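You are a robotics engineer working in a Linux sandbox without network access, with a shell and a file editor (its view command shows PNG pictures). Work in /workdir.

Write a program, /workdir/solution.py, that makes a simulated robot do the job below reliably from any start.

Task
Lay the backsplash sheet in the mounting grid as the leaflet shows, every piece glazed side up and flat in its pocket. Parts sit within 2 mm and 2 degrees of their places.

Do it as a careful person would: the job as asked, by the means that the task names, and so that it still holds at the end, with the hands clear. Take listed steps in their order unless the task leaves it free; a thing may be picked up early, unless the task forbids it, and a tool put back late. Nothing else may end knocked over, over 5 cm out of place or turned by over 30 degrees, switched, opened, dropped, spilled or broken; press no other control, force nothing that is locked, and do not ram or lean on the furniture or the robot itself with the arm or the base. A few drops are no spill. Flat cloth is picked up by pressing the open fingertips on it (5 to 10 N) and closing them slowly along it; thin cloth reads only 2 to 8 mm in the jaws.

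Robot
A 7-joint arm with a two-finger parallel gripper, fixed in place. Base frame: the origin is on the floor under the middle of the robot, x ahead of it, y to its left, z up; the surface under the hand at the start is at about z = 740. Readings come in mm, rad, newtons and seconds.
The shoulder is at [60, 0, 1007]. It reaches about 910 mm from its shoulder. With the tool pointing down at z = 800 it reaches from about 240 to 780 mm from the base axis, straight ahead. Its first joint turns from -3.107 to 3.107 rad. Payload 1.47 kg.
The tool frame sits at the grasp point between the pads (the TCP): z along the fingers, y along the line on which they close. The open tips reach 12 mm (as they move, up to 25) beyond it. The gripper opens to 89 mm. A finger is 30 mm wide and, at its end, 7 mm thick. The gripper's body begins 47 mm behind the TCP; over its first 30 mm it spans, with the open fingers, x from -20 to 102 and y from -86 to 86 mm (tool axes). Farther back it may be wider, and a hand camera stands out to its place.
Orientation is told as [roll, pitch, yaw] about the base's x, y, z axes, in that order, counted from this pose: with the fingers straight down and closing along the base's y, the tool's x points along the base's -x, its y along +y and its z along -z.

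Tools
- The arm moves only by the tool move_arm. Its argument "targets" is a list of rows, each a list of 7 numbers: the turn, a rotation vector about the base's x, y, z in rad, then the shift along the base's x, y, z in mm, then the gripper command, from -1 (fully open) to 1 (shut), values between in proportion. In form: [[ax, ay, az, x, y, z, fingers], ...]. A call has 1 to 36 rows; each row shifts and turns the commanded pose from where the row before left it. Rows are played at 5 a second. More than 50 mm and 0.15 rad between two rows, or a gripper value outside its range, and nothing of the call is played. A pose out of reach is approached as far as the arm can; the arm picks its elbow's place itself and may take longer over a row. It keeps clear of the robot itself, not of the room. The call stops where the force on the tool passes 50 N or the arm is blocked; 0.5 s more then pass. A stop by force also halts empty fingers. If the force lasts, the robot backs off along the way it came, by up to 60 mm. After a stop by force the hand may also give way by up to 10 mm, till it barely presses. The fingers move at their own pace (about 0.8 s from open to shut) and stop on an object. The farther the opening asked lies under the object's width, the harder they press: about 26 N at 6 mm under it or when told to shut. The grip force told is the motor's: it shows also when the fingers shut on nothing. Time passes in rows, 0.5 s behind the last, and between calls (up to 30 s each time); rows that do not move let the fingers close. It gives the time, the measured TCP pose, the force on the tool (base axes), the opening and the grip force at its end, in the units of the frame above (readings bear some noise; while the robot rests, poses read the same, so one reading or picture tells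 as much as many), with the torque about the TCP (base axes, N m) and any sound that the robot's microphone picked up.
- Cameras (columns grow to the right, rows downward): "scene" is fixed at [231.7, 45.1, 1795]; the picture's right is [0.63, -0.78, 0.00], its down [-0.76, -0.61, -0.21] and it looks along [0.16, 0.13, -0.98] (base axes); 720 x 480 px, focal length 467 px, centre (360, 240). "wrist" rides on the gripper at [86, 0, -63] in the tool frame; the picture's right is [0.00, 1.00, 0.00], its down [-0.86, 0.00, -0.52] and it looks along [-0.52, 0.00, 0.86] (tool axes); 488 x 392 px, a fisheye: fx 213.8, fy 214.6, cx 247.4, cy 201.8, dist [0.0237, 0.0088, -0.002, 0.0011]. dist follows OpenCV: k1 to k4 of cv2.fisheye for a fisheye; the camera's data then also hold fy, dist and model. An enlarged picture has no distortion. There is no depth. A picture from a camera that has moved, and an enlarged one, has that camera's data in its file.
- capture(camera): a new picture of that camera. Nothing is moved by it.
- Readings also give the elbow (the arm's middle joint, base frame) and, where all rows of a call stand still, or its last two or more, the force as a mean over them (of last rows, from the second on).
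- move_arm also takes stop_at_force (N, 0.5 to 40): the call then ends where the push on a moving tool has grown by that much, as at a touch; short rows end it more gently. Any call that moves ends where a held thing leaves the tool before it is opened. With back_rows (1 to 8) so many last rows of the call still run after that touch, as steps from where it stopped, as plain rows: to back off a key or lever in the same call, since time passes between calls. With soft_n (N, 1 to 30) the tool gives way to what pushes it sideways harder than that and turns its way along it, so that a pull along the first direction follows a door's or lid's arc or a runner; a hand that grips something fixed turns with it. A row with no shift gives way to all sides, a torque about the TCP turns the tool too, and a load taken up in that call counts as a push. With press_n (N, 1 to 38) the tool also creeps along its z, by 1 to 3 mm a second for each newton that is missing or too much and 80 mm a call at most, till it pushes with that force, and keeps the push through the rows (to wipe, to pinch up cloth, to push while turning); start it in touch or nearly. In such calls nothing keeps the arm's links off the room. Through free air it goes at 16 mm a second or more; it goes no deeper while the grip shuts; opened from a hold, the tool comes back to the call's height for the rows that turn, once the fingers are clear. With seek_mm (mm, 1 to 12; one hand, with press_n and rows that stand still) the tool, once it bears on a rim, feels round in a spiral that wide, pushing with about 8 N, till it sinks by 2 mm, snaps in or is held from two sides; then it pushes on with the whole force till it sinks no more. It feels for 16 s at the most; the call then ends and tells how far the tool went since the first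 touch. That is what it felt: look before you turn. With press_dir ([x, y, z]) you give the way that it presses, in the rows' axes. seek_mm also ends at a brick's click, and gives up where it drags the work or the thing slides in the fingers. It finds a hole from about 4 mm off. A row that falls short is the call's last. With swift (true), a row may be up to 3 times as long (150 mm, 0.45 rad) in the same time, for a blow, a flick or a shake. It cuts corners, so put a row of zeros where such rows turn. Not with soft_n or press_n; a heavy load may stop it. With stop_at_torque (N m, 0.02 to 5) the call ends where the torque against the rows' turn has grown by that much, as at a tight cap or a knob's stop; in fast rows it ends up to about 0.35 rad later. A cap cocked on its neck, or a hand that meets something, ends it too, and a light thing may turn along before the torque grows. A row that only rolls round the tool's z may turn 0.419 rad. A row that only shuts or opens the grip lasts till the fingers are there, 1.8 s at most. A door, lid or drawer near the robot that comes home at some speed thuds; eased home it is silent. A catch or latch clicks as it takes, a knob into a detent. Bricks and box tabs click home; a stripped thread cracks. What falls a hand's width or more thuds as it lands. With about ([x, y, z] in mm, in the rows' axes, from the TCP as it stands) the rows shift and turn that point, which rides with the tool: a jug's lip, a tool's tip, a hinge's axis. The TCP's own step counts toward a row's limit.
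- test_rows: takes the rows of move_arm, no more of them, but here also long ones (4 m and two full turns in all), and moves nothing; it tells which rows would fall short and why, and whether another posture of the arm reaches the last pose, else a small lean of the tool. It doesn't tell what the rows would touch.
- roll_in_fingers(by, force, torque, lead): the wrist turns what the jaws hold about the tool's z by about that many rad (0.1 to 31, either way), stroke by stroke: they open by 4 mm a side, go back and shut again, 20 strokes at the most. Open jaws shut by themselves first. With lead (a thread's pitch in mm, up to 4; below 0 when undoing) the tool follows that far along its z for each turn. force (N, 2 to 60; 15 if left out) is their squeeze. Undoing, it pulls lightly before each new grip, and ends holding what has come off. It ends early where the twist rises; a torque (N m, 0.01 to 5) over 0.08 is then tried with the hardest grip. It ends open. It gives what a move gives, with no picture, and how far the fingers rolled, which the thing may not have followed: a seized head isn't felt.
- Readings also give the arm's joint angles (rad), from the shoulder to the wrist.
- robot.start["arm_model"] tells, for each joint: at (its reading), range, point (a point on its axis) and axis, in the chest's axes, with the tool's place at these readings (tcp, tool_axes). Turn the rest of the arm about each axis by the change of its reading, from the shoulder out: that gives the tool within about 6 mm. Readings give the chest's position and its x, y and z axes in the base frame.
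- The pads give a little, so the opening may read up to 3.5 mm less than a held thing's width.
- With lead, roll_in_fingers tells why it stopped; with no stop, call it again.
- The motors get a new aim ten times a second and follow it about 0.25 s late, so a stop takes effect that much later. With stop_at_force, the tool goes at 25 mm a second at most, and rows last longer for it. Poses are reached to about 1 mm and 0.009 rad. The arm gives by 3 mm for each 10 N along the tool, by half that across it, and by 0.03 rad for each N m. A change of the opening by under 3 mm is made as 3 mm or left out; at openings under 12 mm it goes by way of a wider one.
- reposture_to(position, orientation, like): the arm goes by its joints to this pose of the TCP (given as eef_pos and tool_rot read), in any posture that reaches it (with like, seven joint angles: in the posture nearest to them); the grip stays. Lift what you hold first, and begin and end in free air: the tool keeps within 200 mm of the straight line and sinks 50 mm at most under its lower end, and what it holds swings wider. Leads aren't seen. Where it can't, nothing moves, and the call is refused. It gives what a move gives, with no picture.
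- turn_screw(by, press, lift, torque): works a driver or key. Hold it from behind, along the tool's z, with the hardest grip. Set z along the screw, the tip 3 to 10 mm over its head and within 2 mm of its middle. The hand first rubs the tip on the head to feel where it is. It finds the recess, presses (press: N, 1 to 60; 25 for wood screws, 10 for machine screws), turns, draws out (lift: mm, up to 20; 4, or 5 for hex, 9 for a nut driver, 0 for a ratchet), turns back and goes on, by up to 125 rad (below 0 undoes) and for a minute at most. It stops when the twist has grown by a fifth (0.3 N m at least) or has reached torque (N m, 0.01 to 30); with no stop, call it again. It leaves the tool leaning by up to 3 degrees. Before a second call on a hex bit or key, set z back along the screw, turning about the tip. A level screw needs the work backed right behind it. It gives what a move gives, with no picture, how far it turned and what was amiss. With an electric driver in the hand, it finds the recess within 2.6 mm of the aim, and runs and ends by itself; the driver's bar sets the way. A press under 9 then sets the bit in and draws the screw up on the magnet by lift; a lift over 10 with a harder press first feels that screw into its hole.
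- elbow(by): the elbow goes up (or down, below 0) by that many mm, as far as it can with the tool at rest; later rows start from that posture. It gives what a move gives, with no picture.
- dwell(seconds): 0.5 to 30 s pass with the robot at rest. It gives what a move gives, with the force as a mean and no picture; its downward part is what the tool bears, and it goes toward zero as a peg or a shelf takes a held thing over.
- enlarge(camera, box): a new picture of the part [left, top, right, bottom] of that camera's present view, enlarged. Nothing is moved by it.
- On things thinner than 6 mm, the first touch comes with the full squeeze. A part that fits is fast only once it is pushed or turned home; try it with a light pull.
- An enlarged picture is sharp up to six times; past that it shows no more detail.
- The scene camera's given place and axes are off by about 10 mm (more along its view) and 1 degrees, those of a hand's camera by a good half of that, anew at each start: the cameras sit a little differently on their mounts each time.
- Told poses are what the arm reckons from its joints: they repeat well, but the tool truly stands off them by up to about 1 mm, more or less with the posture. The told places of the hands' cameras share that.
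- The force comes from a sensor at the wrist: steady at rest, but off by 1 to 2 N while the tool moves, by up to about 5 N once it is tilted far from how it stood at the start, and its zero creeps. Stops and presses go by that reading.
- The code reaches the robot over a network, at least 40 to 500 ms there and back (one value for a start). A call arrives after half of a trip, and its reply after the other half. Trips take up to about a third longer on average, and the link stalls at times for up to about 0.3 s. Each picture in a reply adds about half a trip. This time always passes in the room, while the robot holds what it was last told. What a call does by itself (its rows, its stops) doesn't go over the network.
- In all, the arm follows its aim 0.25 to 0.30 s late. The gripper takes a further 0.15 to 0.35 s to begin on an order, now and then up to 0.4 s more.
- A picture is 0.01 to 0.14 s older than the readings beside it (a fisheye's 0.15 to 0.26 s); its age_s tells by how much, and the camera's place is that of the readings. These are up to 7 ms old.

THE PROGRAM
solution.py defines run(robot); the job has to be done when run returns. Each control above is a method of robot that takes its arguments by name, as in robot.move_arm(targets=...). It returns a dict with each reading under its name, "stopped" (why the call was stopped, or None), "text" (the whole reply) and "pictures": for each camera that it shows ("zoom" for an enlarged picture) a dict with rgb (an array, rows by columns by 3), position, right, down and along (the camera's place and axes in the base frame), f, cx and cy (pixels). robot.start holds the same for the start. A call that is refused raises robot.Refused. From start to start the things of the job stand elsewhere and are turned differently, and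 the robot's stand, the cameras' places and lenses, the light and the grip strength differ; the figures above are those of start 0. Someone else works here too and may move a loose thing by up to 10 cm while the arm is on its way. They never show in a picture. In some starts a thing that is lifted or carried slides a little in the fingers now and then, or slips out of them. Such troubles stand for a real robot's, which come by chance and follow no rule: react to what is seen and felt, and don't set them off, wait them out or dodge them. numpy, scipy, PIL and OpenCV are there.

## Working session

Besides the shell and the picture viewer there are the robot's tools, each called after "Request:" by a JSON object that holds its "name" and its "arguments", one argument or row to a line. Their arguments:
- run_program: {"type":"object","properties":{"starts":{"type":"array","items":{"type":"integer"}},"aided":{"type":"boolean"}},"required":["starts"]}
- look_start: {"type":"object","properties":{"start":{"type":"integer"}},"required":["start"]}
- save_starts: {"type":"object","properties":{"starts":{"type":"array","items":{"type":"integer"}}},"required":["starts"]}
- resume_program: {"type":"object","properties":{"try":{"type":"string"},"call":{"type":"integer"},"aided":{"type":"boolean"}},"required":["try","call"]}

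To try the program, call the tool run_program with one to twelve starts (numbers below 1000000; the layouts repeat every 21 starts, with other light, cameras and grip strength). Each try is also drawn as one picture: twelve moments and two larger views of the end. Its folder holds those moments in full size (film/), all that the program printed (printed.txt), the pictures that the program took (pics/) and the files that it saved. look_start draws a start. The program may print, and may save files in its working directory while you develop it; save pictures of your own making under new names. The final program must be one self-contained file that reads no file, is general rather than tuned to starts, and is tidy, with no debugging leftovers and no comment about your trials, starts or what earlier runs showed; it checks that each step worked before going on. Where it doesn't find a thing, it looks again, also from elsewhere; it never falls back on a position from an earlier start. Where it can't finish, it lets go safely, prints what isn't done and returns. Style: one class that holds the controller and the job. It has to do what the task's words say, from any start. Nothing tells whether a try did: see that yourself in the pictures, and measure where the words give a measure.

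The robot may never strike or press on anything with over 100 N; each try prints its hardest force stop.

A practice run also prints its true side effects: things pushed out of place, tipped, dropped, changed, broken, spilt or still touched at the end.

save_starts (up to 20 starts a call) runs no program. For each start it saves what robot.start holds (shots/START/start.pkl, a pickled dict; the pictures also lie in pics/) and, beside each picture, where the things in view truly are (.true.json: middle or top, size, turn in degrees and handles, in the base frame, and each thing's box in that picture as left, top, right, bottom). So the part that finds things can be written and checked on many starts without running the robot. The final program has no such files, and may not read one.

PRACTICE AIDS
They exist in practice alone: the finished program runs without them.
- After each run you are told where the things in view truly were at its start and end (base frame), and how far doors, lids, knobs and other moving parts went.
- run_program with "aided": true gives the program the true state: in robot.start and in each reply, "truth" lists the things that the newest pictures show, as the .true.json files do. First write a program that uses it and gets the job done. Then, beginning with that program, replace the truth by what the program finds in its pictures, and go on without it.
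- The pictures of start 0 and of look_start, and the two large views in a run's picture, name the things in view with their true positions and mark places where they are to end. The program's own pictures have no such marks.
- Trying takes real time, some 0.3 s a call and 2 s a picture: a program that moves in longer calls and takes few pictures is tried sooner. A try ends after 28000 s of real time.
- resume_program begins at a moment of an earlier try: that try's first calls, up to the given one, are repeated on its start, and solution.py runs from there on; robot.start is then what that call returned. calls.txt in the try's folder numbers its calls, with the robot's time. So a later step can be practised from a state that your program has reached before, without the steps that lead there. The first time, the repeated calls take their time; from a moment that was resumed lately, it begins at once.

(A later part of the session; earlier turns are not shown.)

```bash
cd /workdir; sed -n 1,520p solution.py
```

```text
"""Lay a backsplash sheet in its mounting grid, guided by the wrist camera and by touch.

Lengths are in mm, angles in rad, and poses are 4 x 4 matrices in the base frame. A piece's frame
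lies at its middle, x along its length and z out of its glazed face. The grid's frame lies at the
middle of the pocket floor, with y pointing away from the counter edge.
"""
from contextlib import suppress
from itertools import islice
from types import SimpleNamespace

import cv2
import numpy as np
from scipy.optimize import linprog
from scipy.spatial.transform import Rotation

# The sheet: the pieces' sizes, and the pockets (kind, x, y, turn) step by step as in the leaflet.
SIZES = {"trim": (204, 12, 12), "liner": (204, 16, 16), "teal": (100, 48, 10),
         "cream": (100, 48, 10), "red": (48, 48, 10), "amber": (48, 48, 10),
         "fallen": (204, 16, 16)}     # the liner lying on its side, with its back toward +y
BARS = ("trim", "liner", "fallen")
BLACK = ("liner", "fallen")
BACK_THICKNESS = 3                    # of the pale, unglazed part
MIRRORED_RIMS = {"amber": (0.55, 0.28), "liner": (0.4, 0.28), "fallen": (0.4, 0.28)}  # width, error
ACROSS = np.pi / 2
STEPS = [[("trim", 0, 118, 0)],
         [("liner", 0, 100, 0)],
         [("teal", 52, 12, 0), ("teal", 0, -40, 0), ("teal", -52, -92, 0)],
         [("cream", -78, -14, ACROSS), ("cream", -26, 38, ACROSS), ("cream", 78, -66, ACROSS)],
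         [("red", -78, 64, 0), ("red", 26, 64, 0), ("amber", 78, 64, 0), ("amber", 26, -92, 0)]]
GRID_SIZE = (232, 276, 12)
BOARD_SIZE = (244, 250, 12)
RIB_HEIGHT = 5
OUTER_RIBS = (104, 126, 104, 118)     # from the grid's middle, along +x, +y, -x and -y
LINER_LEANING = (0, 0.8, 2.2, 0.27, 0, 0)       # off its place, with an edge on the trim's rib
FLOOR_SPOT = (30, 12)                 # an open spot of pocket floor near the grid's middle
LEAFLET_SIZE = (420, 193, 265)
LEAFLET_SLOPE = 0.35                  # how far its face recedes for each mm of height

# The robot.
SHOULDER = np.array([60.0, 0.0, 1007.0])
UPPER_ARM, FOREARM, WRIST_BACK, WRIST_ASIDE = 297.7, 351.2, 247.0, 76.0
FULL_OPENING = 89.2
FINGER_END = 7.0                      # how thick a finger is at its end
JAW_PLAY = 10.0                       # how much wider than a piece the jaws open
PITCHES = [0] + [sign * 0.07 * step for step in range(1, 7) for sign in (1, -1)]
CLEARANCE = 10.0                      # under a piece that is carried
CARRY_HEIGHT = 32.0                   # over the table at the least: clears any piece on a board
SEATED = 1.4                          # how far a piece may stand proud of its place
GRASPED = [                           # how a piece may sit in the jaws: handicap, reaches, leeway
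    (0.0, (3, 2, 1.2), (1.5, 0.5, 0.2, 0.002, 0.003, 0.006))]
CARRIED = [                           # how it may have moved since; the pads hold it sideways
    (0.0, (3, 2, 1.2), (0.7, 0.05, 0.2, 0.002, 0.003, 0.001)),      # not at all
    (0.05, (6, 3, 2, 1.2), (0.4, 0.05, 4, 0.002, 0.003, 0.001)),    # slid down
    (0.17, (10, 5, 2, 1.2), (2, 0.05, 4, 0.002, 0.1, 0.001))]       # slid and tipped
TABLE_HEIGHT = 740.0                  # until it has been felt
TOOL_DOWN = np.diag([-1.0, 1.0, -1.0])
X, Y, Z = np.eye(3)
SIDES = (X, Y, -X, -Y)


def unit(v):
    return v / max(np.linalg.norm(v), 1e-9)


def wrap(angle):
    return (angle + np.pi) % (2 * np.pi) - np.pi


def ramp(value, low, high):
    """0 at low, 1 at high and linear between them."""
    return np.clip((value - low) / (high - low), 0, 1)


def turn(vector):
    return Rotation.from_rotvec(vector).as_matrix()


def pose(place=(0, 0, 0), axes=np.eye(3)):
    result = np.eye(4)
    result[:3, :3], result[:3, 3] = axes, place
    return result


def level(x, y, z, yaw=0.0):
    return pose((x, y, z), turn(Z * yaw))


def inverse(frame):
    return np.linalg.inv(frame)


def put(frame, points):
    """Points given in a frame, as seen from outside it."""
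    return np.asarray(points, float) @ frame[:3, :3].T + frame[:3, 3]


def offset(start, end):
    """The shift and the rotation vector from one pose to another, in the first one's axes."""
    change = inverse(start) @ end
    return np.r_[change[:3, 3], Rotation.from_matrix(change[:3, :3]).as_rotvec()]


def nudged(frame, change):
    return frame @ pose(change[:3], turn(change[3:]))


def moved(frame, shift):
    return pose(shift) @ frame


def bearing(point):
    """The direction from the shoulder to a point, seen from above."""
    return np.arctan2(point[1] - SHOULDER[1], point[0] - SHOULDER[0])


def heading(angle):
    return np.array([np.cos(angle), np.sin(angle), 0.0])


def yaw_of(frame):
    return np.arctan2(frame[1, 0], frame[0, 0])


def tilt_of(frame):
    return np.arccos(min(abs(frame[2, 2]), 1.0))


def lattice(xs, ys, zs):
    return np.stack(np.meshgrid(xs, ys, zs, indexing="ij"), -1).reshape(-1, 3).astype(float)


def corners(size):
    return lattice(*[(-side / 2, side / 2) for side in size])


class SheetLayer:
    """Finds the grid and the pieces, and lays the pieces one by one."""

    def __init__(self, robot):
        self.robot = robot
        self.troubles = (RuntimeError, ValueError, robot.Refused)
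        self.reading = robot.start
        self.bias = np.zeros(3)                     # of the tool's readings against the camera's
        self.aim = self.hand                        # the commanded pose
        self.jaws = self.reading["opening"]         # the commanded opening
        self.mount = np.eye(4)                      # the camera's true pose in its told one
        self.cast = np.array([0.1, 0.13])           # the tones of a grey thing
        self.table = TABLE_HEIGHT
        self.first_view = self.view_of(robot.start["pictures"]["wrist"])
        self.camera = inverse(self.hand) @ self.first_view.told
        self.grid = None
        self.leaflet, self.boards, self.loose = [], [], []
        self.held = None
        self.centres = []                           # where between the jaws held pieces were seen
        self.slides = []                            # from where and which way pieces were slid
        self.visits = []                            # where pieces lay when they were tackled
        self.false_leads = []                       # pieces that weren't there at a closer look
        self.pockets = [SimpleNamespace(kind=kind, place=level(x, y, SIZES[kind][2] / 2, angle),
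                                        filled=False, blocked=False)
                        for step in STEPS for kind, x, y, angle in step]

    # ------------------------------------------------------------------ the hand's shape

    @property
    def hand(self):
        """The measured pose of the tool."""
        axes = Rotation.from_euler("xyz", self.reading["tool_rot"]).as_matrix()
        return pose(self.reading["eef_pos"] - self.bias, axes @ TOOL_DOWN)

    @staticmethod
    def tip(opening):
        """How far the fingertips stand beyond the TCP."""
        return np.sqrt(55 ** 2 - (opening / 2 - 9) ** 2) - 30

    def finger_boxes(self, hand, opening):
        """The pads and the links behind them, as boxes."""
        tip, boxes = self.tip(opening), []
        for side in (-1, 1):
            boxes.append((hand @ pose((0, side * (opening / 2 + 6.5), tip - 20)), (32, 14, 42)))
            boxes.append((hand @ pose((0, side * (opening / 2 + 24), tip - 66)), (42, 46, 64)))
        return boxes

    def finger_points(self, opening):
        """Points on the fingers' ends, in the tool frame."""
        xs, tip, inner = np.linspace(-15, 15, 5), self.tip(opening), opening / 2
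        return np.vstack([lattice(xs, (inner + out, -inner - out), [tip - back])
                          for out, back in ((0, 0), (3.5, 0), (FINGER_END, 0), (10, 10), (14, 25))])

    def shut_tips(self, hand):
        """The corners of the shut fingers' end face."""
        return put(hand, lattice((-15, 15), (-FINGER_END, FINGER_END), [self.tip(0)]))

    def hand_points(self, opening):
        """Points on the fingers, their links, the camera and the wrist, in the tool frame."""
        links = opening / 2 + 42
        return np.vstack([self.finger_points(opening),
                          lattice((-20, 20), (-links, links), (-40, -80)),
                          lattice((70, 106), (-22, 22), (-44, -88)),
                          lattice((-45, 0, 45), (-45, 0, 45), (-80, -150, -240))])

    @staticmethod
    def posed(place, facing, lean=np.zeros(3)):
        """A tool pose, from the direction that the camera stands out in and a lean from upright."""
        return pose(place, turn(lean) @ turn(Z * (facing + np.pi)) @ TOOL_DOWN)

    @staticmethod
    def unposed(hand):
        """Place, facing and lean of a tool pose; the facing stays within the wrist's travel."""
        axis = np.cross(-Z, hand[:3, 2])
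        lean = unit(axis) * np.arctan2(np.linalg.norm(axis), -hand[2, 2])
        ahead = bearing(hand[:3, 3])
        return np.r_[hand[:3, 3], ahead + wrap(yaw_of(turn(-lean) @ hand[:3, :3]) - ahead), lean]

    def wrist_centre(self, hand):
        """Where the forearm ends for a tool pose, from the shoulder."""
        out, along = heading(bearing(hand[:3, 3])), hand[:3, 2]
        aside = unit(out - along * (out @ along))
        return hand[:3, 3] - WRIST_BACK * along - WRIST_ASIDE * aside - SHOULDER

    def twist(self, hand):
        """How far the last joint is turned from its middle."""
        return bearing(hand[:3, 3]) - self.unposed(hand)[3]

    def within_reach(self, hand, spare=4.0):
        return (np.linalg.norm(self.wrist_centre(hand)) < UPPER_ARM + FOREARM - spare
                and np.hypot(*hand[:2, 3]) > 260 and abs(self.twist(hand)) < 2.5)

    def clears_leaflet(self, hand, opening, load=np.zeros((0, 3)), margin=4.0):
        """Whether the hand, and points that it carries, stay off the leaflet."""
        points = put(hand, np.vstack([self.hand_points(opening), load]))
        return all((np.abs(put(inverse(frame), points)) - size / 2).max(1).min() > margin
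                   for frame, size in self.leaflet)

    # ------------------------------------------------------------------ moving

    def between(self, start, end, stride=45.0):
        """Poses a row apart that lead from one pose to another."""
        first = self.unposed(start)
        change = self.unposed(end) - first
        angle = abs(change[3]) + np.linalg.norm(change[4:])
        count = int(np.ceil(max(np.linalg.norm(change[:3]) / stride, angle / 0.13, 1e-3)))
        states = first + np.outer(np.arange(1, count + 1) / count, change)
        return [self.posed(state[:3], state[3], state[4:]) for state in states]

    def follow(self, *stations, stride=45.0, rest=1, **options):
        """Move through poses, pausing at each; returns whether the last one was reached."""
        path = [self.aim]
        for number, station in enumerate(stations, 1):
            path += self.between(path[-1], station, stride)
            path += [station] * (rest if number == len(stations) else 1)
        grip = float(np.clip(1 - 2 * self.jaws / FULL_OPENING, -1, 1))
        for first in range(0, len(path) - 1, 36):
            part = path[first:first + 37]
            rows = [[*Rotation.from_matrix(b[:3, :3] @ a[:3, :3].T).as_rotvec().tolist(),
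                     *(b[:3, 3] - a[:3, 3]).tolist(), grip] for a, b in zip(part, part[1:])]
            self.reading = self.robot.move_arm(targets=rows, **options)
            if self.reading["stopped"] or "out of reach" in self.reading["text"]:
                self.aim = self.hand
                if self.held and "left the tool" in self.reading["text"]:
                    raise RuntimeError(f"the {self.held.kind} piece has slipped out")
                return False
            self.aim = self.hand if "press_n" in options else part[-1]
        return True

    def go(self, *stations, **options):
        """Move where nothing should be met."""
        if not self.follow(*stations, **options):
            raise RuntimeError(self.reading["stopped"] or "a pose was out of reach")

    def set_jaws(self, opening):
        self.jaws = opening
        self.go(self.aim)

    def reposture(self, hand):
        """Go to a pose by the joints, into the posture with the elbow up and straight behind it."""
        wrist, ahead = self.wrist_centre(hand), bearing(hand[:3, 3])
        span = min(np.linalg.norm(wrist), UPPER_ARM + FOREARM - 1)
        elbow = np.arccos((UPPER_ARM ** 2 + FOREARM ** 2 - span ** 2) / (2 * UPPER_ARM * FOREARM))
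        rise = np.arccos((UPPER_ARM ** 2 + span ** 2 - FOREARM ** 2) / (2 * UPPER_ARM * span))
        second = np.arctan2(np.hypot(*wrist[:2]), wrist[2]) - rise - 0.177
        fourth = np.pi + 0.4 - elbow
        sixth = np.pi - second - fourth - np.arcsin(heading(ahead) @ hand[:3, 2])
        angles = Rotation.from_matrix(hand[:3, :3] @ TOOL_DOWN).as_euler("xyz")
        try:
            self.reading = self.robot.reposture_to(
                position=hand[:3, 3].tolist(), orientation=angles.tolist(),
                like=np.array([ahead, second, 0, fourth, 0, sixth, self.twist(hand)]).tolist())
            self.aim = self.hand if self.reading["stopped"] else hand
        except self.robot.Refused:
            self.follow(hand)

    def holding(self):
        return self.held is not None and self.reading["opening"] > SIZES[self.held.kind][1] - 4

    def load(self):
        """Points on the held piece, in the tool frame."""
        if self.held is None:
            return np.zeros((0, 3))
        return put(self.held.in_hand, self.footprint(self.held.kind, 25))

    def lifted(self, hand, height):
        """The pose raised until the fingers and their load are at a height; drawn in if need be."""
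        lowest = put(hand, np.vstack([self.finger_points(self.jaws), self.load()]))[:, 2].min()
        hand = moved(hand, Z * max(height - lowest, 0))
        inward = -heading(bearing(hand[:3, 3]))
        for _ in range(20):
            if np.linalg.norm(self.wrist_centre(hand)) > UPPER_ARM + FOREARM - 2:
                hand = moved(hand, inward * 4)
        return hand

    def travel(self, goal, **options):
        """Go over everything that lies on the table and round the leaflet to a pose."""
        load, stride = self.load(), 30.0 if self.held else 45.0
        if self.held:
            swept = [put(hand, load) for hand in [self.aim] + self.between(self.aim, goal, 15.0)]
            height = max(self.ground(np.vstack(swept), self.boxes(), 30).max() + CLEARANCE,
                         self.table + CARRY_HEIGHT)
        else:
            height = self.table + 55
        start, end = self.lifted(self.aim, height), self.lifted(goal, height)
        middle = (self.unposed(start) + self.unposed(end)) / 2
        middle = self.posed(middle[:3], middle[3], middle[4:])
        inward = -heading(bearing(middle[:3, 3]))
        routes = [[start, end]]
        routes += [[start, moved(middle, inward * way), end] for way in (40, -40, 80, -80)]
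        routes += [[start, moved(start, inward * way), moved(end, inward * way), end]
                   for way in (40, 80, 130)]
        for route in routes:
            route = [self.lifted(hand, height) for hand in route]
            path = [hand for a, b in zip(route, route[1:]) for hand in self.between(a, b, stride)]
            if all(np.hypot(*hand[:2, 3]) > 250 and self.clears_leaflet(hand, self.jaws, load, 2.0)
                   for hand in path):
                break
        else:
            raise RuntimeError("no way round the leaflet")
        stations = route + [goal]
        distinct = [b for a, b in zip([self.aim] + stations, stations)
                    if np.abs(a - b).max() > 1e-3]
        self.go(*(distinct or [goal]), stride=stride, **options)

    def settle(self, goal, tolerances):
        """Come down on a pose, again with a corrected aim until the joints stick close to it.

        Returns False if something is in the way.
        """
        aim = goal
        for _ in range(5):
            met = not self.follow(aim @ pose(-Z * 6), aim, stride=6.0, stop_at_force=5)
            miss = offset(self.hand, goal)
            if met and miss[2] > 1:
                return False
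            if np.all(np.abs(miss) < tolerances):
                break
            aim = nudged(aim, miss * 0.8)
        return True

    def touch(self, distance, force=2.0):
        """Move straight down until something is felt; returns whether it was."""
        return not self.follow(moved(self.aim, -Z * distance), stride=1.0, rest=0,
                               stop_at_force=force)

    def capture(self):
        """A wide picture of what lies round the hand and its load."""
        view = self.view_of(self.robot.capture(camera="wrist")["pictures"]["wrist"])
        if self.held:
            view.blockers.append((self.hand @ self.held.in_hand, np.add(SIZES[self.held.kind], 4)))
        return view

    def close_up(self, points):
        """An enlarged picture that takes in some points."""
        wide = SimpleNamespace(told=self.hand @ self.camera, lens=self.first_view.lens)
        pixels, size = self.project(wide, points), self.first_view.rgb.shape[1::-1]
        low = np.clip(pixels.min(0), 0, np.subtract(size, 40))
        high = np.clip(pixels.max(0), low + 40, size)
        reply = self.robot.enlarge(camera="wrist", box=[int(v) for v in (*low, *high)])
        return self.view_of(reply["pictures"]["zoom"])

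    def viewpoint(self, points, height, facing=None, aside=0.0):
        """A tool pose from which the camera looks down on some points from a height."""
        middle = points.mean(0)
        ahead = bearing(middle)
        facings = [ahead + angle for angle in (0, 0.8, -0.8, 1.6, -1.6)]
        for back in (0, 30, 60, 100, 150):
            for angle in ([] if facing is None else [facing]) + facings:
                for lean in (0.0, 0.1, 0.2, 0.3):
                    hand = self.posed(np.zeros(3), angle, lean * heading(ahead - np.pi / 2))
                    behind = max(0, ((points - middle) @ heading(angle)).max() - 0.25 * height)
                    eye = (middle + Z * height + behind * heading(angle) - back * heading(ahead)
                           + aside * heading(angle + np.pi / 2))
                    hand = moved(hand, eye - put(hand, self.camera[:3, 3]))
                    if self.within_reach(hand) and self.clears_leaflet(hand, self.jaws,
                                                                       self.load(), 8.0):
                        return hand
        raise RuntimeError("no place to look from")

    # ------------------------------------------------------------------ pictures

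    def view_of(self, picture):
        """A picture with the camera's told pose and with what hides things in it."""
        u, _, v = np.linalg.svd(np.transpose([picture[k] for k in ("right", "down", "along")]))
        return SimpleNamespace(rgb=np.float32(picture["rgb"]), lens=picture,
                               told=pose(picture["position"], u @ v), hand=self.hand,
                               blockers=self.finger_boxes(self.hand, self.reading["opening"]))

    def project(self, view, points):
        """Pixels of points in the base frame."""
        q = put(inverse(view.told @ self.mount), points)
        lens = view.lens
        if "dist" in lens:
            radius = np.hypot(q[..., 0], q[..., 1]) + 1e-9
            angle = np.arctan2(radius, q[..., 2])
            scale = angle * np.polyval([*lens["dist"][::-1], 1], angle ** 2) / radius
        else:
            scale = 1 / np.maximum(q[..., 2], 1e-3)
        return np.stack([lens["f"] * q[..., 0] * scale + lens["cx"] - 0.5,
                         lens.get("fy", lens["f"]) * q[..., 1] * scale + lens["cy"] - 0.5], -1)

    def eye(self, view):
        return (view.told @ self.mount)[:3, 3]

    def sample(self, view, points):
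        """Colours at an array of points."""
        pixels = np.float32(self.project(view, points))
        rows = pixels.reshape(len(pixels), -1, 2)
        colours = cv2.remap(view.rgb, rows, None, cv2.INTER_LINEAR)
        return colours.reshape(*pixels.shape[:-1], 3)

    def visible(self, view, points, blockers=()):
        """Which points lie in the picture with no finger or other box in front of them."""
        pixels = self.project(view, points)
        seen = np.all((pixels > 3) & (pixels < np.array(view.rgb.shape[1::-1]) - 4), -1)
        if "dist" in view.lens:
            seen &= np.linalg.norm(pixels - (view.lens["cx"], view.lens["cy"]), axis=-1) < 228
        rays = points - self.eye(view)
        seen &= rays @ view.hand[:3, 2] > 0.33 * np.linalg.norm(rays, axis=-1)
        for frame, size in (*view.blockers, *blockers):
            start = put(inverse(frame), self.eye(view))
            way = rays @ frame[:3, :3] + 1e-9
            middle, half = -start / way, np.abs(np.divide(size, 2) / way)
            enter, leave = (middle - half).max(-1), (middle + half).min(-1)
            seen &= (enter > leave) | (enter > 1) | (leave < 0)
        return seen

    def tones(self, rgb):
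        """Redness, yellowness and lightness, freed of the colour cast and of the exposure curve."""
        red, green, blue = np.moveaxis(np.log((rgb + 8) / (300 - rgb)), -1, 0)
        return red - green - self.cast[0], green - blue - self.cast[1], (red + green + blue) / 3

    def likeness(self, kind, rgb, grey):
        """How much colours look like a material, 0 to 1; grey is the table's lightness."""
        red, yellow, light = self.tones(rgb)
        light = light - grey
        if kind == "teal":
            return ramp(red, -0.14, -0.32)
        if kind == "red":
            return ramp(red - yellow, 0.3, 0.6)
        if kind == "amber":
            return ramp(yellow, 0.95, 1.3) * ramp(yellow - red, 0.4, 0.7)
        if kind == "trim":
            return ramp(yellow, 0.8, 1.1) * ramp(yellow - red, 0.3, 0.55)
        if kind in BLACK:
            return ramp(light, -0.3, -1.1) * ramp(np.abs(red), 0.55, 0.3)
        if kind == "cream":
            tinted = np.maximum(ramp(yellow, 0.12, 0.24), ramp(light, 1.6, 2.2))
            return (tinted * ramp(light, 0.4, 1.0) * ramp(yellow + red - 0.1 * light, 0.85, 0.6)
                    * ramp(red, -0.3, -0.18))
        return (ramp(yellow, 0.33, 0.52) * ramp(yellow, 1.05, 0.85) * ramp(red, 0.8, 0.6)
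                * ramp(red, 0.05, 0.18) * ramp(light, -1.0, -0.5))

    # ------------------------------------------------------------------ fitting edges

    def trace(self, view, frame, edge, reach, likeness, blockers):
        """Find a straight edge within reach of where a pose puts it.

        Returns how many of its points should show and, for each that does, a row of the point (own
        frame), its plane of sight's outward normal (camera frame), the radius and the uncertainty.
        """
        nothing = np.zeros((0, 8))
        if edge.side < 0 and reach >= 10:
            return 0, nothing
        eye, axes = self.eye(view), frame[:3, :3]
        normals = [unit(np.cross(put(frame, p) - eye, axes @ edge.along)) for p in edge.section]
        normal = normals[0] * np.sign(normals[0] @ axes @ edge.outward or 1.0)
        standing = [edge.side * normal @ (axes @ p) for p in edge.section]
        middle, side_face = edge.section[np.argmax(standing)], max(standing) - standing[0]
        spots = np.linspace(-0.5, 0.5, int(np.clip(edge.length / 4, 6, 36)))
        local = middle + np.outer(spots * edge.length, edge.along)
        points = put(frame, local) + edge.radius * normal
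        seen = self.visible(view, points + normal, blockers) & self.visible(view, points, blockers)
        if seen.sum() < 4:
            return 0, nothing
        spots, local, points = spots[seen], local[seen], points[seen]
        pixel = 1 / np.linalg.norm(self.project(view, points + normal)
                                   - self.project(view, points), axis=1)

        step = max(np.median(pixel) / 2, reach / 16)
        steps, window = int(np.ceil(reach / step)), max(3, int(0.3 * min(reach, 8) / step))
        shifts = np.arange(-steps - window - 3, steps + window + 4) * step
        spread = np.linspace(-0.4, 0.4, 5) * min(edge.length / 6, 4)
        strip = self.sample(view, points[:, None, None] + shifts[:, None, None] * normal
                            + spread[:, None] * (axes @ edge.along)).mean(2)
        like = likeness(strip)
        fall = np.r_[np.ones(window), 0, -np.ones(window)][None] / window
        change = np.linalg.norm(np.gradient(np.log(strip + 20), axis=1), axis=2)
        evidence = cv2.filter2D(np.float32(like), -1, fall) + 0.5 * change / (change + 0.1)

        ends = np.arange(-steps, steps + 1)
        share = ramp(spots, spots[0], spots[-1])
        lines = np.rint(ends[:, None, None] * (1 - share) + ends[:, None] * share)
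        lines = lines.astype(int).reshape(-1, len(spots)) + len(shifts) // 2
        rows = np.arange(len(spots))
        support = evidence[rows, lines].mean(1)
        if support.max() < 0.25:
            return len(spots), nothing

        near = strip[rows[:, None], lines[support.argmax()][:, None] + np.arange(-4, 5)]
        contrast = near[:, -2:].mean(1) - near[:, :2].mean(1)
        slope = np.maximum(np.einsum("ijk,ik->ij", np.diff(near, axis=1), contrast), 0) ** 2 + 1e-9
        found = shifts[lines[support.argmax()]] + step * (slope @ np.arange(-3.5, 4)) / slope.sum(1)
        sharp = np.linalg.norm(contrast, axis=1) > 10
```

```bash
cd /workdir; sed -n 520,1120p solution.py
```

```text
        sharp = np.linalg.norm(contrast, axis=1) > 10
        planes = np.cross(points + found[:, None] * normal - eye, axes @ edge.along)
        planes *= (np.sign(planes @ normal) / np.linalg.norm(planes, axis=1))[:, None]
        error = edge.error + edge.mirror * side_face + 0.2 * np.maximum(pixel, step)
        return len(spots), np.c_[local, planes @ (view.told @ self.mount)[:3, :3],
                                 np.full(len(local), edge.radius), error][sharp]

    def solve(self, marks, frame, prior, leeway, mount_leeway=None):
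        """The pose (and the camera's mount, given leeway) that best fits traced edges.

        Also returns, for each edge, how many of its points agree with that pose.
        """
        leeway = np.r_[leeway, mount_leeway or [1e-6] * 6]
        for softness in (12, 8, 5, 3, 2, 2):
            slopes, misses, agreeing = [], [], []
            for view, rows in marks:
                seen_from = inverse(view.told @ self.mount) @ frame
                local, plane, radius, error = rows[:, :3], rows[:, 3:6], rows[:, 6], rows[:, 7]
                q, own = put(seen_from, local), plane @ seen_from[:3, :3]
                miss = (np.sum(plane * q, 1) + radius) / error
                weight = np.sqrt(3 / max(len(rows), 6)) / (1 + (miss / softness) ** 2)
                slope = np.c_[own, np.cross(local, own), -plane, -np.cross(q, plane)]
                slopes.append(slope * (weight / error)[:, None] * leeway)
                misses.append(miss * weight)
                agreeing.append(np.sum(np.abs(miss) < 3.5))
            drift = np.r_[offset(prior, frame), offset(np.eye(4), self.mount)] / leeway
            if mount_leeway is None:
                drift[6:] = 0
            change = np.linalg.lstsq(np.vstack([*slopes, np.eye(12)]),
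                                     -np.concatenate([*misses, drift]), rcond=None)[0] * leeway
            frame = nudged(frame, change[:6])
            if mount_leeway:
                self.mount = nudged(self.mount, change[6:])
        return frame, np.array(agreeing)

    def fit(self, views, frame, edges, reaches, likeness, leeway, blockers=(), mount_leeway=None):
        """Fit a pose to edges in pictures, coarse to fine.

        Also returns how many points bear it out and how many should, by picture and edge.
        """
        prior = frame
        for reach in reaches:
            marks, expected = [], []
            for view in views:
                measure = likeness(view, frame)
                for edge in edges:
                    count, rows = self.trace(view, frame, edge, reach, measure, blockers)
                    marks.append((view, rows))
                    expected.append(count)
            frame, agreeing = self.solve(marks, frame, prior, leeway, mount_leeway)
        return frame, agreeing.reshape(len(views), -1), np.reshape(expected, (len(views), -1))

    @staticmethod
    def edge(outward, length, section, radius=0.0, side=1, error=0.08, mirror=0.0):
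        """An edge facing outward.

        Of the points in its cross-section (distance out, height), the one that stands out most in
        the picture (least, with side -1) is the one that shows. A side face that mirrors its
        surroundings adds a share of its apparent width to the error.
        """
        return SimpleNamespace(outward=outward, along=np.cross(Z, outward), length=length,
                               section=[outward * out + Z * up for out, up in section],
                               radius=radius, side=side, error=error, mirror=mirror)

    def fit_grid(self, views, frame, reaches, leeway=(20, 20, 1e-3, 1e-5, 1e-5, 0.1), **more):
        """Fit the grid by the inner and outer edges of its wooden rim.

        Also returns the least share of agreeing points: along x, along y, in the last picture.
        """
        edges = []
        for i, out in enumerate(SIDES):
            half, length, rib = GRID_SIZE[i % 2] / 2, GRID_SIZE[1 - i % 2], OUTER_RIBS[i]
            edges.append(self.edge(out, length - 12, [(half, 0)]))
            section = [(-rib - 1.5, 0), (-rib - 1.5, RIB_HEIGHT - 1), (-rib - 0.5, RIB_HEIGHT)]
            edges.append(self.edge(-out, length - 48, section, side=-1, error=0.7))
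        frame, agreeing, expected = self.fit(views, frame, edges, reaches, self.wood_measure,
                                             leeway, **more)
        lengthwise = np.array([edge.along[0] != 0 for edge in edges])
        return frame, min(agreeing[part].sum() / max(expected[part].sum(), 1)
                          for part in (np.s_[:, lengthwise], np.s_[:, ~lengthwise], -1))

    def fit_piece(self, views, kind, frame, reaches, leeway, blockers=()):
        """Fit a piece by the outline of its glaze, a box with rounded edges.

        Also returns the mean share of agreeing points on an edge, in all pictures or in the last.
        """
        size = SIZES[kind]
        radius, back = (0.4, 0) if kind == "trim" else (1.3, BACK_THICKNESS)
        inset, error = MIRRORED_RIMS.get(kind, (0, 0.15))
        error += 0.12 * (len(views) > 1)            # the camera's poses don't quite match
        top, bottom = size[2] / 2 - radius, back + radius - size[2] / 2
        sections = [[(size[i % 2] / 2 - radius, up) for up in (top, bottom)] for i in range(4)]
        if kind == "fallen":
            sections[1] = [(size[1] / 2 - back - radius, top)]
        edges = [self.edge(out, size[1 - i % 2] - 5, sections[i], radius - inset, error=error,
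                           mirror=0.3) for i, out in enumerate(SIDES)]
        frame, agreeing, expected = self.fit(
            views, frame, edges, reaches, lambda view, at: self.glaze_measure(view, kind, at),
            leeway, blockers)
        shares, shown = agreeing / np.maximum(expected, 1), expected > 0
        return frame, min(shares[part].sum() / max(shown[part].sum(), 1) for part in (..., -1))

    def shows_back(self, views, frame):
        """Whether the pale, reddish back of a fallen liner shows along its upper edge."""
        length, width, height = SIZES["fallen"]
        view = min(views, key=lambda view: self.eye(view) @ frame[:3, 1])
        ys = width / 2 + np.array([-0.65, -0.35, 0.5, 0.9]) * BACK_THICKNESS
        points = put(frame, lattice(np.linspace(-0.45, 0.45, 30) * length, ys, [height / 2]))
        red, yellow, light = self.tones(self.sample(view, points).reshape(30, 2, 2, 3).mean(2))
        stripe, beyond = (light / 2 + red - yellow).T
        return (np.median(red[:, 0]) > 0.18 and np.median(red[:, 0] - yellow[:, 0]) > -0.12
                and np.median(stripe - beyond) > 0.15)

    def glaze_measure(self, view, kind, frame):
        """How much colours look like a piece's glaze, in the light that falls on it."""
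        face = self.tones(self.sample(view, self.face_points(kind, frame)))
        red, yellow, light = np.median(face, 1)
        grey = light + (1.3 if kind in BLACK else -1.7)
        warmth = max(red + yellow, 0.3) if kind == "cream" else np.inf      # wood is warmer
        return lambda rgb: (self.likeness(kind, rgb, grey)
                            * ramp(np.add(*self.tones(rgb)[:2]) - warmth, 0.36, 0.18))

    @staticmethod
    def face_points(kind, frame):
        length, width, height = SIZES[kind]
        return put(frame, lattice(np.linspace(-0.4, 0.4, 9) * length,
                                  np.linspace(-0.25, 0.25, 3) * width, [height / 2]))

    # ------------------------------------------------------------------ finding things

    def chart(self, views, frame, xs, ys, blockers=()):
        """A map of a level plane, each cell taken from the nearest picture that shows it."""
        points = put(frame, lattice(xs, ys, [0])).reshape(len(xs), len(ys), 3)
        rgb, grey = np.zeros(points.shape, np.float32), np.zeros(points.shape[:2], np.float32)
        nearest = np.full(points.shape[:2], np.inf)
        for view in views:
            colours, seen = self.sample(view, points), self.visible(view, points, blockers)
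            red, yellow, light = self.tones(colours)
            table = seen & (np.abs(red) < 0.12) & (np.abs(yellow) < 0.12)
            distance = np.linalg.norm(points - self.eye(view), axis=-1)
            use = seen & (distance < nearest)
            rgb[use], nearest[use] = colours[use], distance[use]
            grey[use] = np.percentile(light[table], 40) if table.any() else -1.0
        return SimpleNamespace(rgb=rgb, grey=grey, seen=np.isfinite(nearest), points=points,
                               frame=frame, cell=xs[1] - xs[0])

    def field(self, chart, kind):
        return np.float32(self.likeness(kind, chart.rgb, chart.grey) * chart.seen)

    @staticmethod
    def band(field, angle, cell, bands):
        """A map scored against a turned template.

        Bands are rectangles (length, width, shift along y, weight); each counts with the mean
        of the field over what the ones before it leave free.
        """
        half = int(max(np.hypot(b[0] / 2, b[1] / 2 + abs(b[2])) for b in bands) / cell) + 2
        xs, ys = np.mgrid[-half:half + 1, -half:half + 1] * cell
        u, v = xs * np.cos(angle) + ys * np.sin(angle), ys * np.cos(angle) - xs * np.sin(angle)
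        kernel, taken = 0, 0
        for length, width, shift, weight in bands:
            inside = np.minimum(length / 2 - np.abs(u), width / 2 - np.abs(v - shift))
            share = np.clip(ramp(inside, -cell / 2, cell / 2) - taken, 0, 1)
            kernel, taken = kernel + weight * share / share.sum(), taken + share
        return cv2.filter2D(field, -1, np.float32(kernel), borderType=cv2.BORDER_CONSTANT)

    def match(self, chart, field, bands, turns, count=1):
        """The best (score, pose) pairs for a template in a map."""
        scores = [self.band(field, angle, chart.cell, bands) for angle in turns]
        best, which = np.max(scores, 0), np.argmax(scores, 0)
        found = []
        for _ in range(count):
            cell = np.unravel_index(best.argmax(), best.shape)
            frame = level(*chart.points[cell], yaw_of(chart.frame) + turns[which[cell]])
            found.append((float(best[cell]), frame))
            best[np.linalg.norm(chart.points - chart.points[cell], axis=-1) < bands[0][1]] = -1
        return found

    def spot_grid(self, view):
        """The grid's rough pose from its narrow wooden rim, or None if it doesn't show."""
        span = np.arange(-600, 600, 4.0)
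        chart = self.chart([view], level(*self.eye(view)[:2], self.table + 12), span, span)
        strips = cv2.morphologyEx(self.field(chart, "wood"), cv2.MORPH_TOPHAT, np.ones((7, 7)))
        bands = [(196, 232, 4, -0.5), (212, 248, 4, 0), (*GRID_SIZE[:2], 0, 1), (246, 290, 0, 0),
                 (266, 310, 0, -0.5)]
        score, frame = self.match(chart, cv2.dilate(strips, np.ones((3, 3))), bands,
                                  np.radians(np.arange(0, 360, 3)))[0]
        if (frame[:3, 3] - SHOULDER) @ frame[:3, 1] < 0:
            frame = frame @ level(0, 0, 0, np.pi)
        return frame if score > 0.45 else None

    def bench_chart(self, views, height, cell, blockers=()):
        """A map of the work area about the grid, at a height over the table."""
        frame = self.grid @ pose(Z * (height - GRID_SIZE[2]))
        return self.chart(views, frame, np.arange(-580, 580, cell), np.arange(-280, 400, cell),
                          blockers)

    def find_leaflet(self, views):
        """The standing leaflet as a list of one leaning box, from its pale lower edge."""
        chart = self.bench_chart(views, 0, 4.0)
        red, yellow, light = self.tones(chart.rgb)
        pale = ramp(light - chart.grey, 0.3, 0.7) * ramp(red + yellow, 0.7, 0.5)
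        bands = [(LEAFLET_SIZE[0], 12, 6, 1), (LEAFLET_SIZE[0] + 30, 28, -2, -1)]
        score, foot = self.match(chart, np.float32(pale * chart.seen), bands,
                                 np.radians(np.arange(-45, 46, 1.5)))[0]
        size = np.add(LEAFLET_SIZE, (20, 0, 30))
        frame = foot @ pose(axes=turn(-X * np.arctan(LEAFLET_SLOPE))) @ pose(size * (0, 0.5, 0.47))
        return [(frame, size)] if score > 0.68 else []

    def find_boards(self, views):
        """The boards that the pieces are laid out on, as boxes."""
        chart = self.bench_chart(views, BOARD_SIZE[2], 4.0, self.leaflet + self.grid_boxes())
        length, width, height = BOARD_SIZE
        bands = [(length - 24, width - 24, 0, 0.3), (length, width, 0, 0.7),
                 (length + 20, width + 20, 0, -1)]
        edges = [self.edge(out, BOARD_SIZE[1 - i % 2] - 10, [(BOARD_SIZE[i % 2] / 2, height / 2)])
                 for i, out in enumerate(SIDES)]
        boards = []
        for score, frame in self.match(chart, self.field(chart, "wood"), bands,
                                       np.radians(np.arange(-45, 45, 2)), 2):
            if score > 0.35:
                frame = self.fit([self.nearest_view(views, frame)], frame @ pose(-Z * height / 2),
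                                 edges, (7, 3), self.wood_measure, (5, 5, *[1e-5] * 3, 0.04))[0]
                boards.append((frame, BOARD_SIZE))
        return boards

    @staticmethod
    def covers(kind, frame, points, margin):
        """Which points lie within a piece's outline, or within a margin of it."""
        local = np.abs(put(inverse(frame), points)[..., :2])
        return np.all(local < np.divide(SIZES[kind][:2], 2) + margin, -1)

    def pocket_at(self, kind, frame, margin):
        """The pocket of any kind whose outline a piece has, give or take a margin; or None."""
        for pocket in self.pockets:
            if SIZES[pocket.kind] == SIZES[kind] and self.covers(
                    kind, self.grid @ pocket.place, self.outline(kind, frame, 0), margin).all():
                return pocket
        return None

    @staticmethod
    def outline_scores(length, width, colour, ends, sides, clutter):
        """Scores of an unturned rectangle in 2 mm maps: coloured, smooth and edged all round."""
        def mean(layer, length, width):
            return cv2.blur(layer, (int(max(width, 0) / 4) * 2 + 1, int(length / 4) * 2 + 1))

        smooth = 1 - 2 * mean(clutter, length - 12, width - 12)
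        scores = mean(colour, length - 6, width - 6) * smooth
        for sign in (1, -1):
            scores *= 0.4 + 0.6 * np.roll(mean(ends, 0, width - 6), sign * length // 4, 0)
            scores *= 0.4 + 0.6 * np.roll(mean(sides, length - 6, 0), sign * width // 4, 1)
        return cv2.GaussianBlur(scores, (3, 3), 0)

    def spot_pieces(self, view, kinds):
        """Places in a picture with a piece's colour and outline, as (score, kind, pose)."""
        span, found = np.arange(-340, 341, 2.0), []
        frame = level(*self.eye(view)[:2], self.table + BOARD_SIZE[2] + 10)
        chart = self.chart([view], frame, span, span, self.leaflet)
        colours = {kind: self.field(chart, kind) for kind in kinds}
        for pocket in self.pockets:
            if pocket.filled and pocket.kind in kinds:
< truncated lines 262-322 >
...""
        span = np.arange(-300, 300, 5.0)
        chart = self.chart([view], level(*self.eye(view)[:2], self.table), span, span)
        tones = np.stack(self.tones(chart.rgb[chart.seen])[:2], -1)
        cast = np.zeros(2)
        for limit in (0.2, 0.12, 0.08):
            grey = np.abs(tones - cast).max(1) < limit
            cast = np.median(tones[grey], 0) if grey.any() else cast
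        self.cast = self.cast + cast

    # ------------------------------------------------------------------ what lies where

    def laid_boxes(self):
        return [(self.grid @ p.place, SIZES[p.kind]) for p in self.pockets if p.filled]

    def piece_boxes(self, but=None):
        return self.laid_boxes() + [(p.frame, SIZES[p.kind]) for p in self.loose if p is not but]

    def boxes(self, but=None):
        """Everything that lies on the table, as (pose, size)."""
        return self.boards + self.grid_boxes() + self.piece_boxes(but)

    def over_grid(self, frame, margin):
        return self.ground(frame[None, :3, 3], self.grid_boxes(), margin)[0] > self.table

    def ground(self, points, boxes, margin=0.0):
        """The height of what lies under points, or within a margin of there."""
        height = np.full(len(points), self.table)
        for frame, size in boxes:
            normal = frame[:3, 2]
            rise = (size[2] / 2 - (points - frame[:3, 3]) @ normal) / normal[2]
            local = (points + np.outer(rise, Z) - frame[:3, 3]) @ frame[:3, :2]
            over = np.all(np.abs(local) < np.divide(size[:2], 2) + margin, 1)
            top = np.minimum(points[:, 2] + rise, put(frame, corners(size))[:, 2].max())
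            height[over] = np.maximum(height, top)[over]
        return height

    def headroom(self, points, boxes, margin):
        return (points[:, 2] - self.ground(points, boxes, margin)).min()

    def clashes(self, kind, frame):
        """Whether a piece that lay so would reach into one that is laid."""
        underside = put(frame, self.footprint(kind, 10))
        laid = self.ground(underside, self.laid_boxes(), -3.0)
        return np.any((laid > self.table) & (laid > underside[:, 2] + 6))

    def finger_room(self, hand, *openings):
        """How far the fingers can go down from a pose over the grid, at each of some openings."""
        fingers = np.vstack([self.finger_points(opening) for opening in openings])
        return self.headroom(put(hand, fingers), self.grid_boxes() + self.laid_boxes(), 0.5)

    @staticmethod
    def footprint(kind, spacing):
        """Points over a piece's underside, in its own frame."""
        length, width, height = SIZES[kind]
        return lattice(*[np.linspace(-side / 2, side / 2, int(side / spacing) + 2)
                         for side in (length, width)], [-height / 2])

    def resting(self, kind, frame, boxes, load=(0, 0)):
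        """How a piece must lie at a place: with its loaded spot as low as the ground allows."""
        local = self.footprint(kind, 4)
        flat = level(*frame[:3, 3], yaw_of(frame))
        under = self.ground(put(frame, local), boxes, -1.0)
        middle, *slope = linprog([1, *load], -np.c_[np.ones(len(local)), local[:, :2]], -under,
                                 bounds=[(None, None), (-0.5, 0.5), (-0.5, 0.5)]).x
        flat[2, 3] = middle + SIZES[kind][2] / 2
        return flat @ pose(axes=turn([np.arctan(slope[1]), -np.arctan(slope[0]), 0]))

    # ------------------------------------------------------------------ planning

    @staticmethod
    def spins(kind):
        """The turns that leave a piece looking the same."""
        length, width, _ = SIZES[kind]
        return [level(0, 0, 0, angle)
                for angle in np.arange(0, 6.28, np.pi / 2 if length == width else np.pi)]

    def grips(self, kind, pitches):
        """Ways to hold a piece across its width, as (cost, tool pose in its frame)."""
        length, width, height = SIZES[kind]
        options = []
        deepest = min(height - 2, 11)
        for shift, depth, pitch in lattice(np.array([0, 0.1, -0.1, 0.2, -0.2]) * min(length, 150),
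                                           (deepest, deepest - 2, 4), pitches):
            tips = (shift, 0, height / 2 - depth + 12 * abs(pitch))
            hand = pose(tips, TOOL_DOWN @ turn(Y * pitch)) @ pose(-Z * self.tip(width))
            cost = 20 * abs(pitch) + abs(shift) / 8 + (deepest - depth) / 2
            options += [(cost, spin @ hand) for spin in self.spins(kind)]
        return sorted(options, key=lambda option: option[0])

    def can_take(self, kind, hand, boxes):
        """Whether the open jaws can come down to a pose."""
        opening = SIZES[kind][1] + JAW_PLAY
        if tilt_of(hand) > 0.6 or not self.within_reach(hand):
            return False
        way = [hand @ pose(-Z * back) for back in (0, 8, 25)]
        fingers = np.vstack([put(at, self.finger_points(opening)) for at in way])
        return (self.within_reach(way[-1], 1.0) and self.headroom(fingers, boxes, 2.0) > 0.8
                and all(self.clears_leaflet(at, opening) for at in way))

    def placing(self, kind, in_hand, place):
        """The best way to bring a held piece to a place, as (cost, piece's pose), or None.

        Far out the hand has to lean, and the piece goes in with one long edge first.
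        """
        opening, load = SIZES[kind][1] + JAW_PLAY, put(in_hand, self.footprint(kind, 25))
        grip = inverse(in_hand)
        along = X if abs(grip[0, 0]) > abs(grip[1, 0]) else Y
        for roll in np.arange(0, 0.26, 0.025):
            options = []
            for spin in self.spins(kind):
                for side in {roll, -roll}:
                    frame = place @ spin @ pose(axes=turn(along * side))
                    hand = frame @ grip
                    if self.within_reach(hand, 2.0) and self.clears_leaflet(hand, opening, load):
                        options.append((40 * roll + 0.3 * abs(self.twist(hand)), frame))
            if options:
                return min(options, key=lambda option: option[0])
        return None

    def plan_grip(self, piece, frame, pitches, pocket=None):
        """The best tool pose, in the piece's frame, to take it (and lay it); or None."""
        boxes, best, least = self.boxes(piece), None, np.inf
        for cost, grip in self.grips(piece.kind, pitches):
            if cost < least and self.can_take(piece.kind, frame @ grip, boxes):
                cost += 0.3 * abs(self.twist(frame @ grip))
                if pocket:
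                    way = self.placing(piece.kind, inverse(grip), self.grid @ pocket.place)
                    cost += way[0] if way else np.inf
                if cost < least:
                    best, least = grip, cost
        return best

    def on_table(self, point):
        """Whether a point is surely over the table: among the things on it, or by the boards."""
        things = [put(frame, corners(size)) for frame, size in self.boxes()]
        things += [put(frame, corners(size)) + 90 * self.grid[:3, :3] @ way
                   for frame, size in self.boards for way in (X, Y, -X)]
        hull = cv2.convexHull(np.float32(np.vstack(things)[:, :2]))
        return cv2.pointPolygonTest(hull, (float(point[0]), float(point[1])), True) > 15

    def awkwardness(self, kind, frame, boxes):
        """The cost of the best square grip on a piece that lies so; infinite if there is none."""
        return next((cost for cost, grip in self.grips(kind, [0])
                     if self.within_reach(frame @ grip, 12.0)
                     and self.can_take(kind, frame @ grip, boxes)), np.inf)

    def lies_well(self, kind, frame, boxes):
        """A piece's pose lying flat and free at this place, or None if it can't lie so there."""
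        room = (-28, -14, 0, 20) if kind == "fallen" else (0,)
        points = put(frame, np.vstack([self.footprint(kind, 10) + Y * y for y in room]))
        support = self.ground(points, boxes, 4.0).max()
        carried = np.mean(self.ground(points, boxes) > support - 0.5)
        if support > self.table + BOARD_SIZE[2] + 1 or carried < 0.85:
            return None
        frame = level(*frame[:2, 3], support + SIZES[kind][2] / 2, yaw_of(frame))
        return frame if self.awkwardness(kind, frame, boxes) == 0 else None

    @staticmethod
    def press_spot(piece, way):
        """Where to press on a piece to slide it: its leading part, or its raised part."""
        length, width, height = SIZES[piece.kind]
        inset = np.maximum(np.array([length, width]) / 2 - 9, 0)
        spot = unit(way - 8 * piece.frame[:3, 2] * (1, 1, 0)) @ piece.frame[:3, :2]
        spot *= min(inset / np.maximum(np.abs(spot), 1e-3)) if width > 20 else 0
        return np.r_[spot * (0.4 if tilt_of(piece.frame) < 0.05 else 1), height / 2]

    def sliding(self, piece, way, boxes):
        """The poses that a piece passes, 4 mm apart, as it is slid one way until it is blocked."""
        local, load = self.footprint(piece.kind, 4), self.press_spot(piece, way)[:2]
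        frame = piece.frame
        while True:
            frame = self.resting(piece.kind, frame, boxes, load)
            highest = self.ground(put(frame, local), boxes, -1.0).max()
            frame = moved(frame, way * 4)
            points = put(frame, local)
            under = self.ground(points, boxes, -1.0)
            climb = np.where(under > highest + 2, 0.5, 1 + 8 * np.tan(tilt_of(frame)))
            if np.any(under - points[:, 2] > climb):
                return
            yield frame

    def plan_slide(self, piece):
        """The best way to slide a piece to where it can be taken, or else nearer to the robot.

        Returns the spot to press on and the goal, or None.
        """
        kind, boxes, best, least = piece.kind, self.boxes(piece), None, 500
        inward = -heading(bearing(piece.frame[:3, 3]))
        angles = [yaw_of(self.grid) + angle for angle in np.radians(np.arange(0, 360, 12))]
        angles += [yaw_of(frame) + side * np.pi / 2 for frame, _ in self.boards for side in (1, -1)]
        for way in map(heading, angles + [angles[0] + np.pi / 2, angles[0] - np.pi / 2]):
            spot, earlier = self.press_spot(piece, way), np.inf
            cost = sum(120 for place, tried in self.slides
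                       if np.linalg.norm(place - piece.frame[:3, 3]) < 10 and tried @ way > 0.8)
            for frame in islice(self.sliding(piece, way, boxes), 1, 50, 2):
                cost += 8
                if cost >= least:
                    break
                frame = self.resting(kind, frame, boxes)
                now = self.awkwardness(kind, frame, boxes)
                shift = (frame[:3, 3] - piece.frame[:3, 3]) * (1, 1, 0)
                total = (cost + min(15 * max(now, earlier), max(500 - 2 * shift @ inward, 350))
                         + 150 * tilt_of(frame) + 60 * self.over_grid(frame, 0))
                earlier = now
                if (total < least and self.on_table(frame[:3, 3])
                        and self.plan_press(piece.frame, spot, shift) is not None):
                    best, least = (spot, frame), total
        return best

    def plan_press(self, frame, spot, shift, facing=None, quarters=(0, 2, 1, 3)):
        """A pose for the shut fingers to press on a spot of a piece and carry it along; or None.

        They grip best facing along the shift, but may be turned from that by quarter turns.
        """
        point = put(frame, spot)
        facing = np.arctan2(shift[1], shift[0]) if facing is None else facing
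        for lean in np.arange(0, 0.7, 0.05):
            for quarter in quarters:
                hand = self.posed(np.zeros(3), facing + quarter * np.pi / 2,
                                  lean * heading(bearing(point) - np.pi / 2))
                tips = self.shut_tips(hand)
                share = np.exp((tips @ frame[:3, 2]).min() - tips @ frame[:3, 2])
                hand = moved(hand, point - share @ tips / share.sum())
                way = [moved(hand, by) for by in (Z * 20, -Z * 4, shift, shift - Z * 12)]
                if all(self.within_reach(at, 6.0) and self.clears_leaflet(at, 0) for at in way):
                    return hand
        return None

    def plan_push(self, kind, frame, place):
        """Poses from and to which the shut fingers push in an edge that overhangs its pocket.

        They go a little too far, just over the height of the seated piece. Returns None if no such
        edge can be got at.
        """
        size, outline = np.array(SIZES[kind]), put(inverse(place), self.outline(kind, frame, 0))
        edges = [((outline @ out).max() - abs(size @ out) / 2, out)
                 for out in (SIDES[::2] if kind in BARS else SIDES)]
        for overhang, out in sorted(edges, key=lambda edge: -edge[0]):
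            spot, way = (out + Z) * size / 2 + Z * 1.3, place[:3, :3] @ out
            back = way * (overhang + 3)
            end = self.plan_press(place, spot, back, np.arctan2(way[1], way[0]), (1, 3))
            if overhang > 1.2 and end is not None:
                end = moved(end, way * ((put(place, spot) - self.shut_tips(end)) @ way).max())
                if self.finger_room(moved(end, back), 0) > 0.5:
                    return moved(end, back), moved(end, -2.5 * way)
        return None

    def plan_tuck(self, place):
        """Poses from and to which the shut fingers push in the liner's free side, low down."""
        width, way = SIZES["liner"][1], -place[:3, 1]
        end = self.plan_press(place, -Y * (width / 2 + 15), 8 * way, quarters=(0, 2))
        if end is None:
            return None
        end = moved(end, way * ((put(place, -Y * width / 2) - self.shut_tips(end)) @ way).max())
        end = moved(end, Z * (1.2 - self.finger_room(end, 0)))
        return moved(end, 7 * way), moved(end, -0.5 * way)

    # ------------------------------------------------------------------ getting to know the bench

    def grid_outline(self, margin=20):
        return put(self.grid, corners((GRID_SIZE[0] + 2 * margin, GRID_SIZE[1] + 2 * margin, 0)))

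    def overlook(self, point, facing, height):
        """Move the camera high over a point, tipped up so that it looks nearly straight down."""
        hand = self.posed(np.zeros(3), facing, 0.2 * heading(facing - np.pi / 2))
        eye = np.r_[point[:2], self.table + height]
        hand = moved(hand, eye - put(hand, self.camera[:3, 3]))
        return self.lifted(hand, 0)

    def search_grid(self):
        """Look round from high up until the grid is seen from right above it."""
        ahead = bearing(self.hand[:3, 3])
        for swing in (0, 0.6, -0.6, 1.2, -1.2):
            point = SHOULDER + 540 * heading(ahead + swing)
            for _ in range(3):
                self.reposture(self.overlook(point, bearing(point), 440))
                view = self.capture()
                self.measure_cast(view)
                self.grid = self.spot_grid(view)
```

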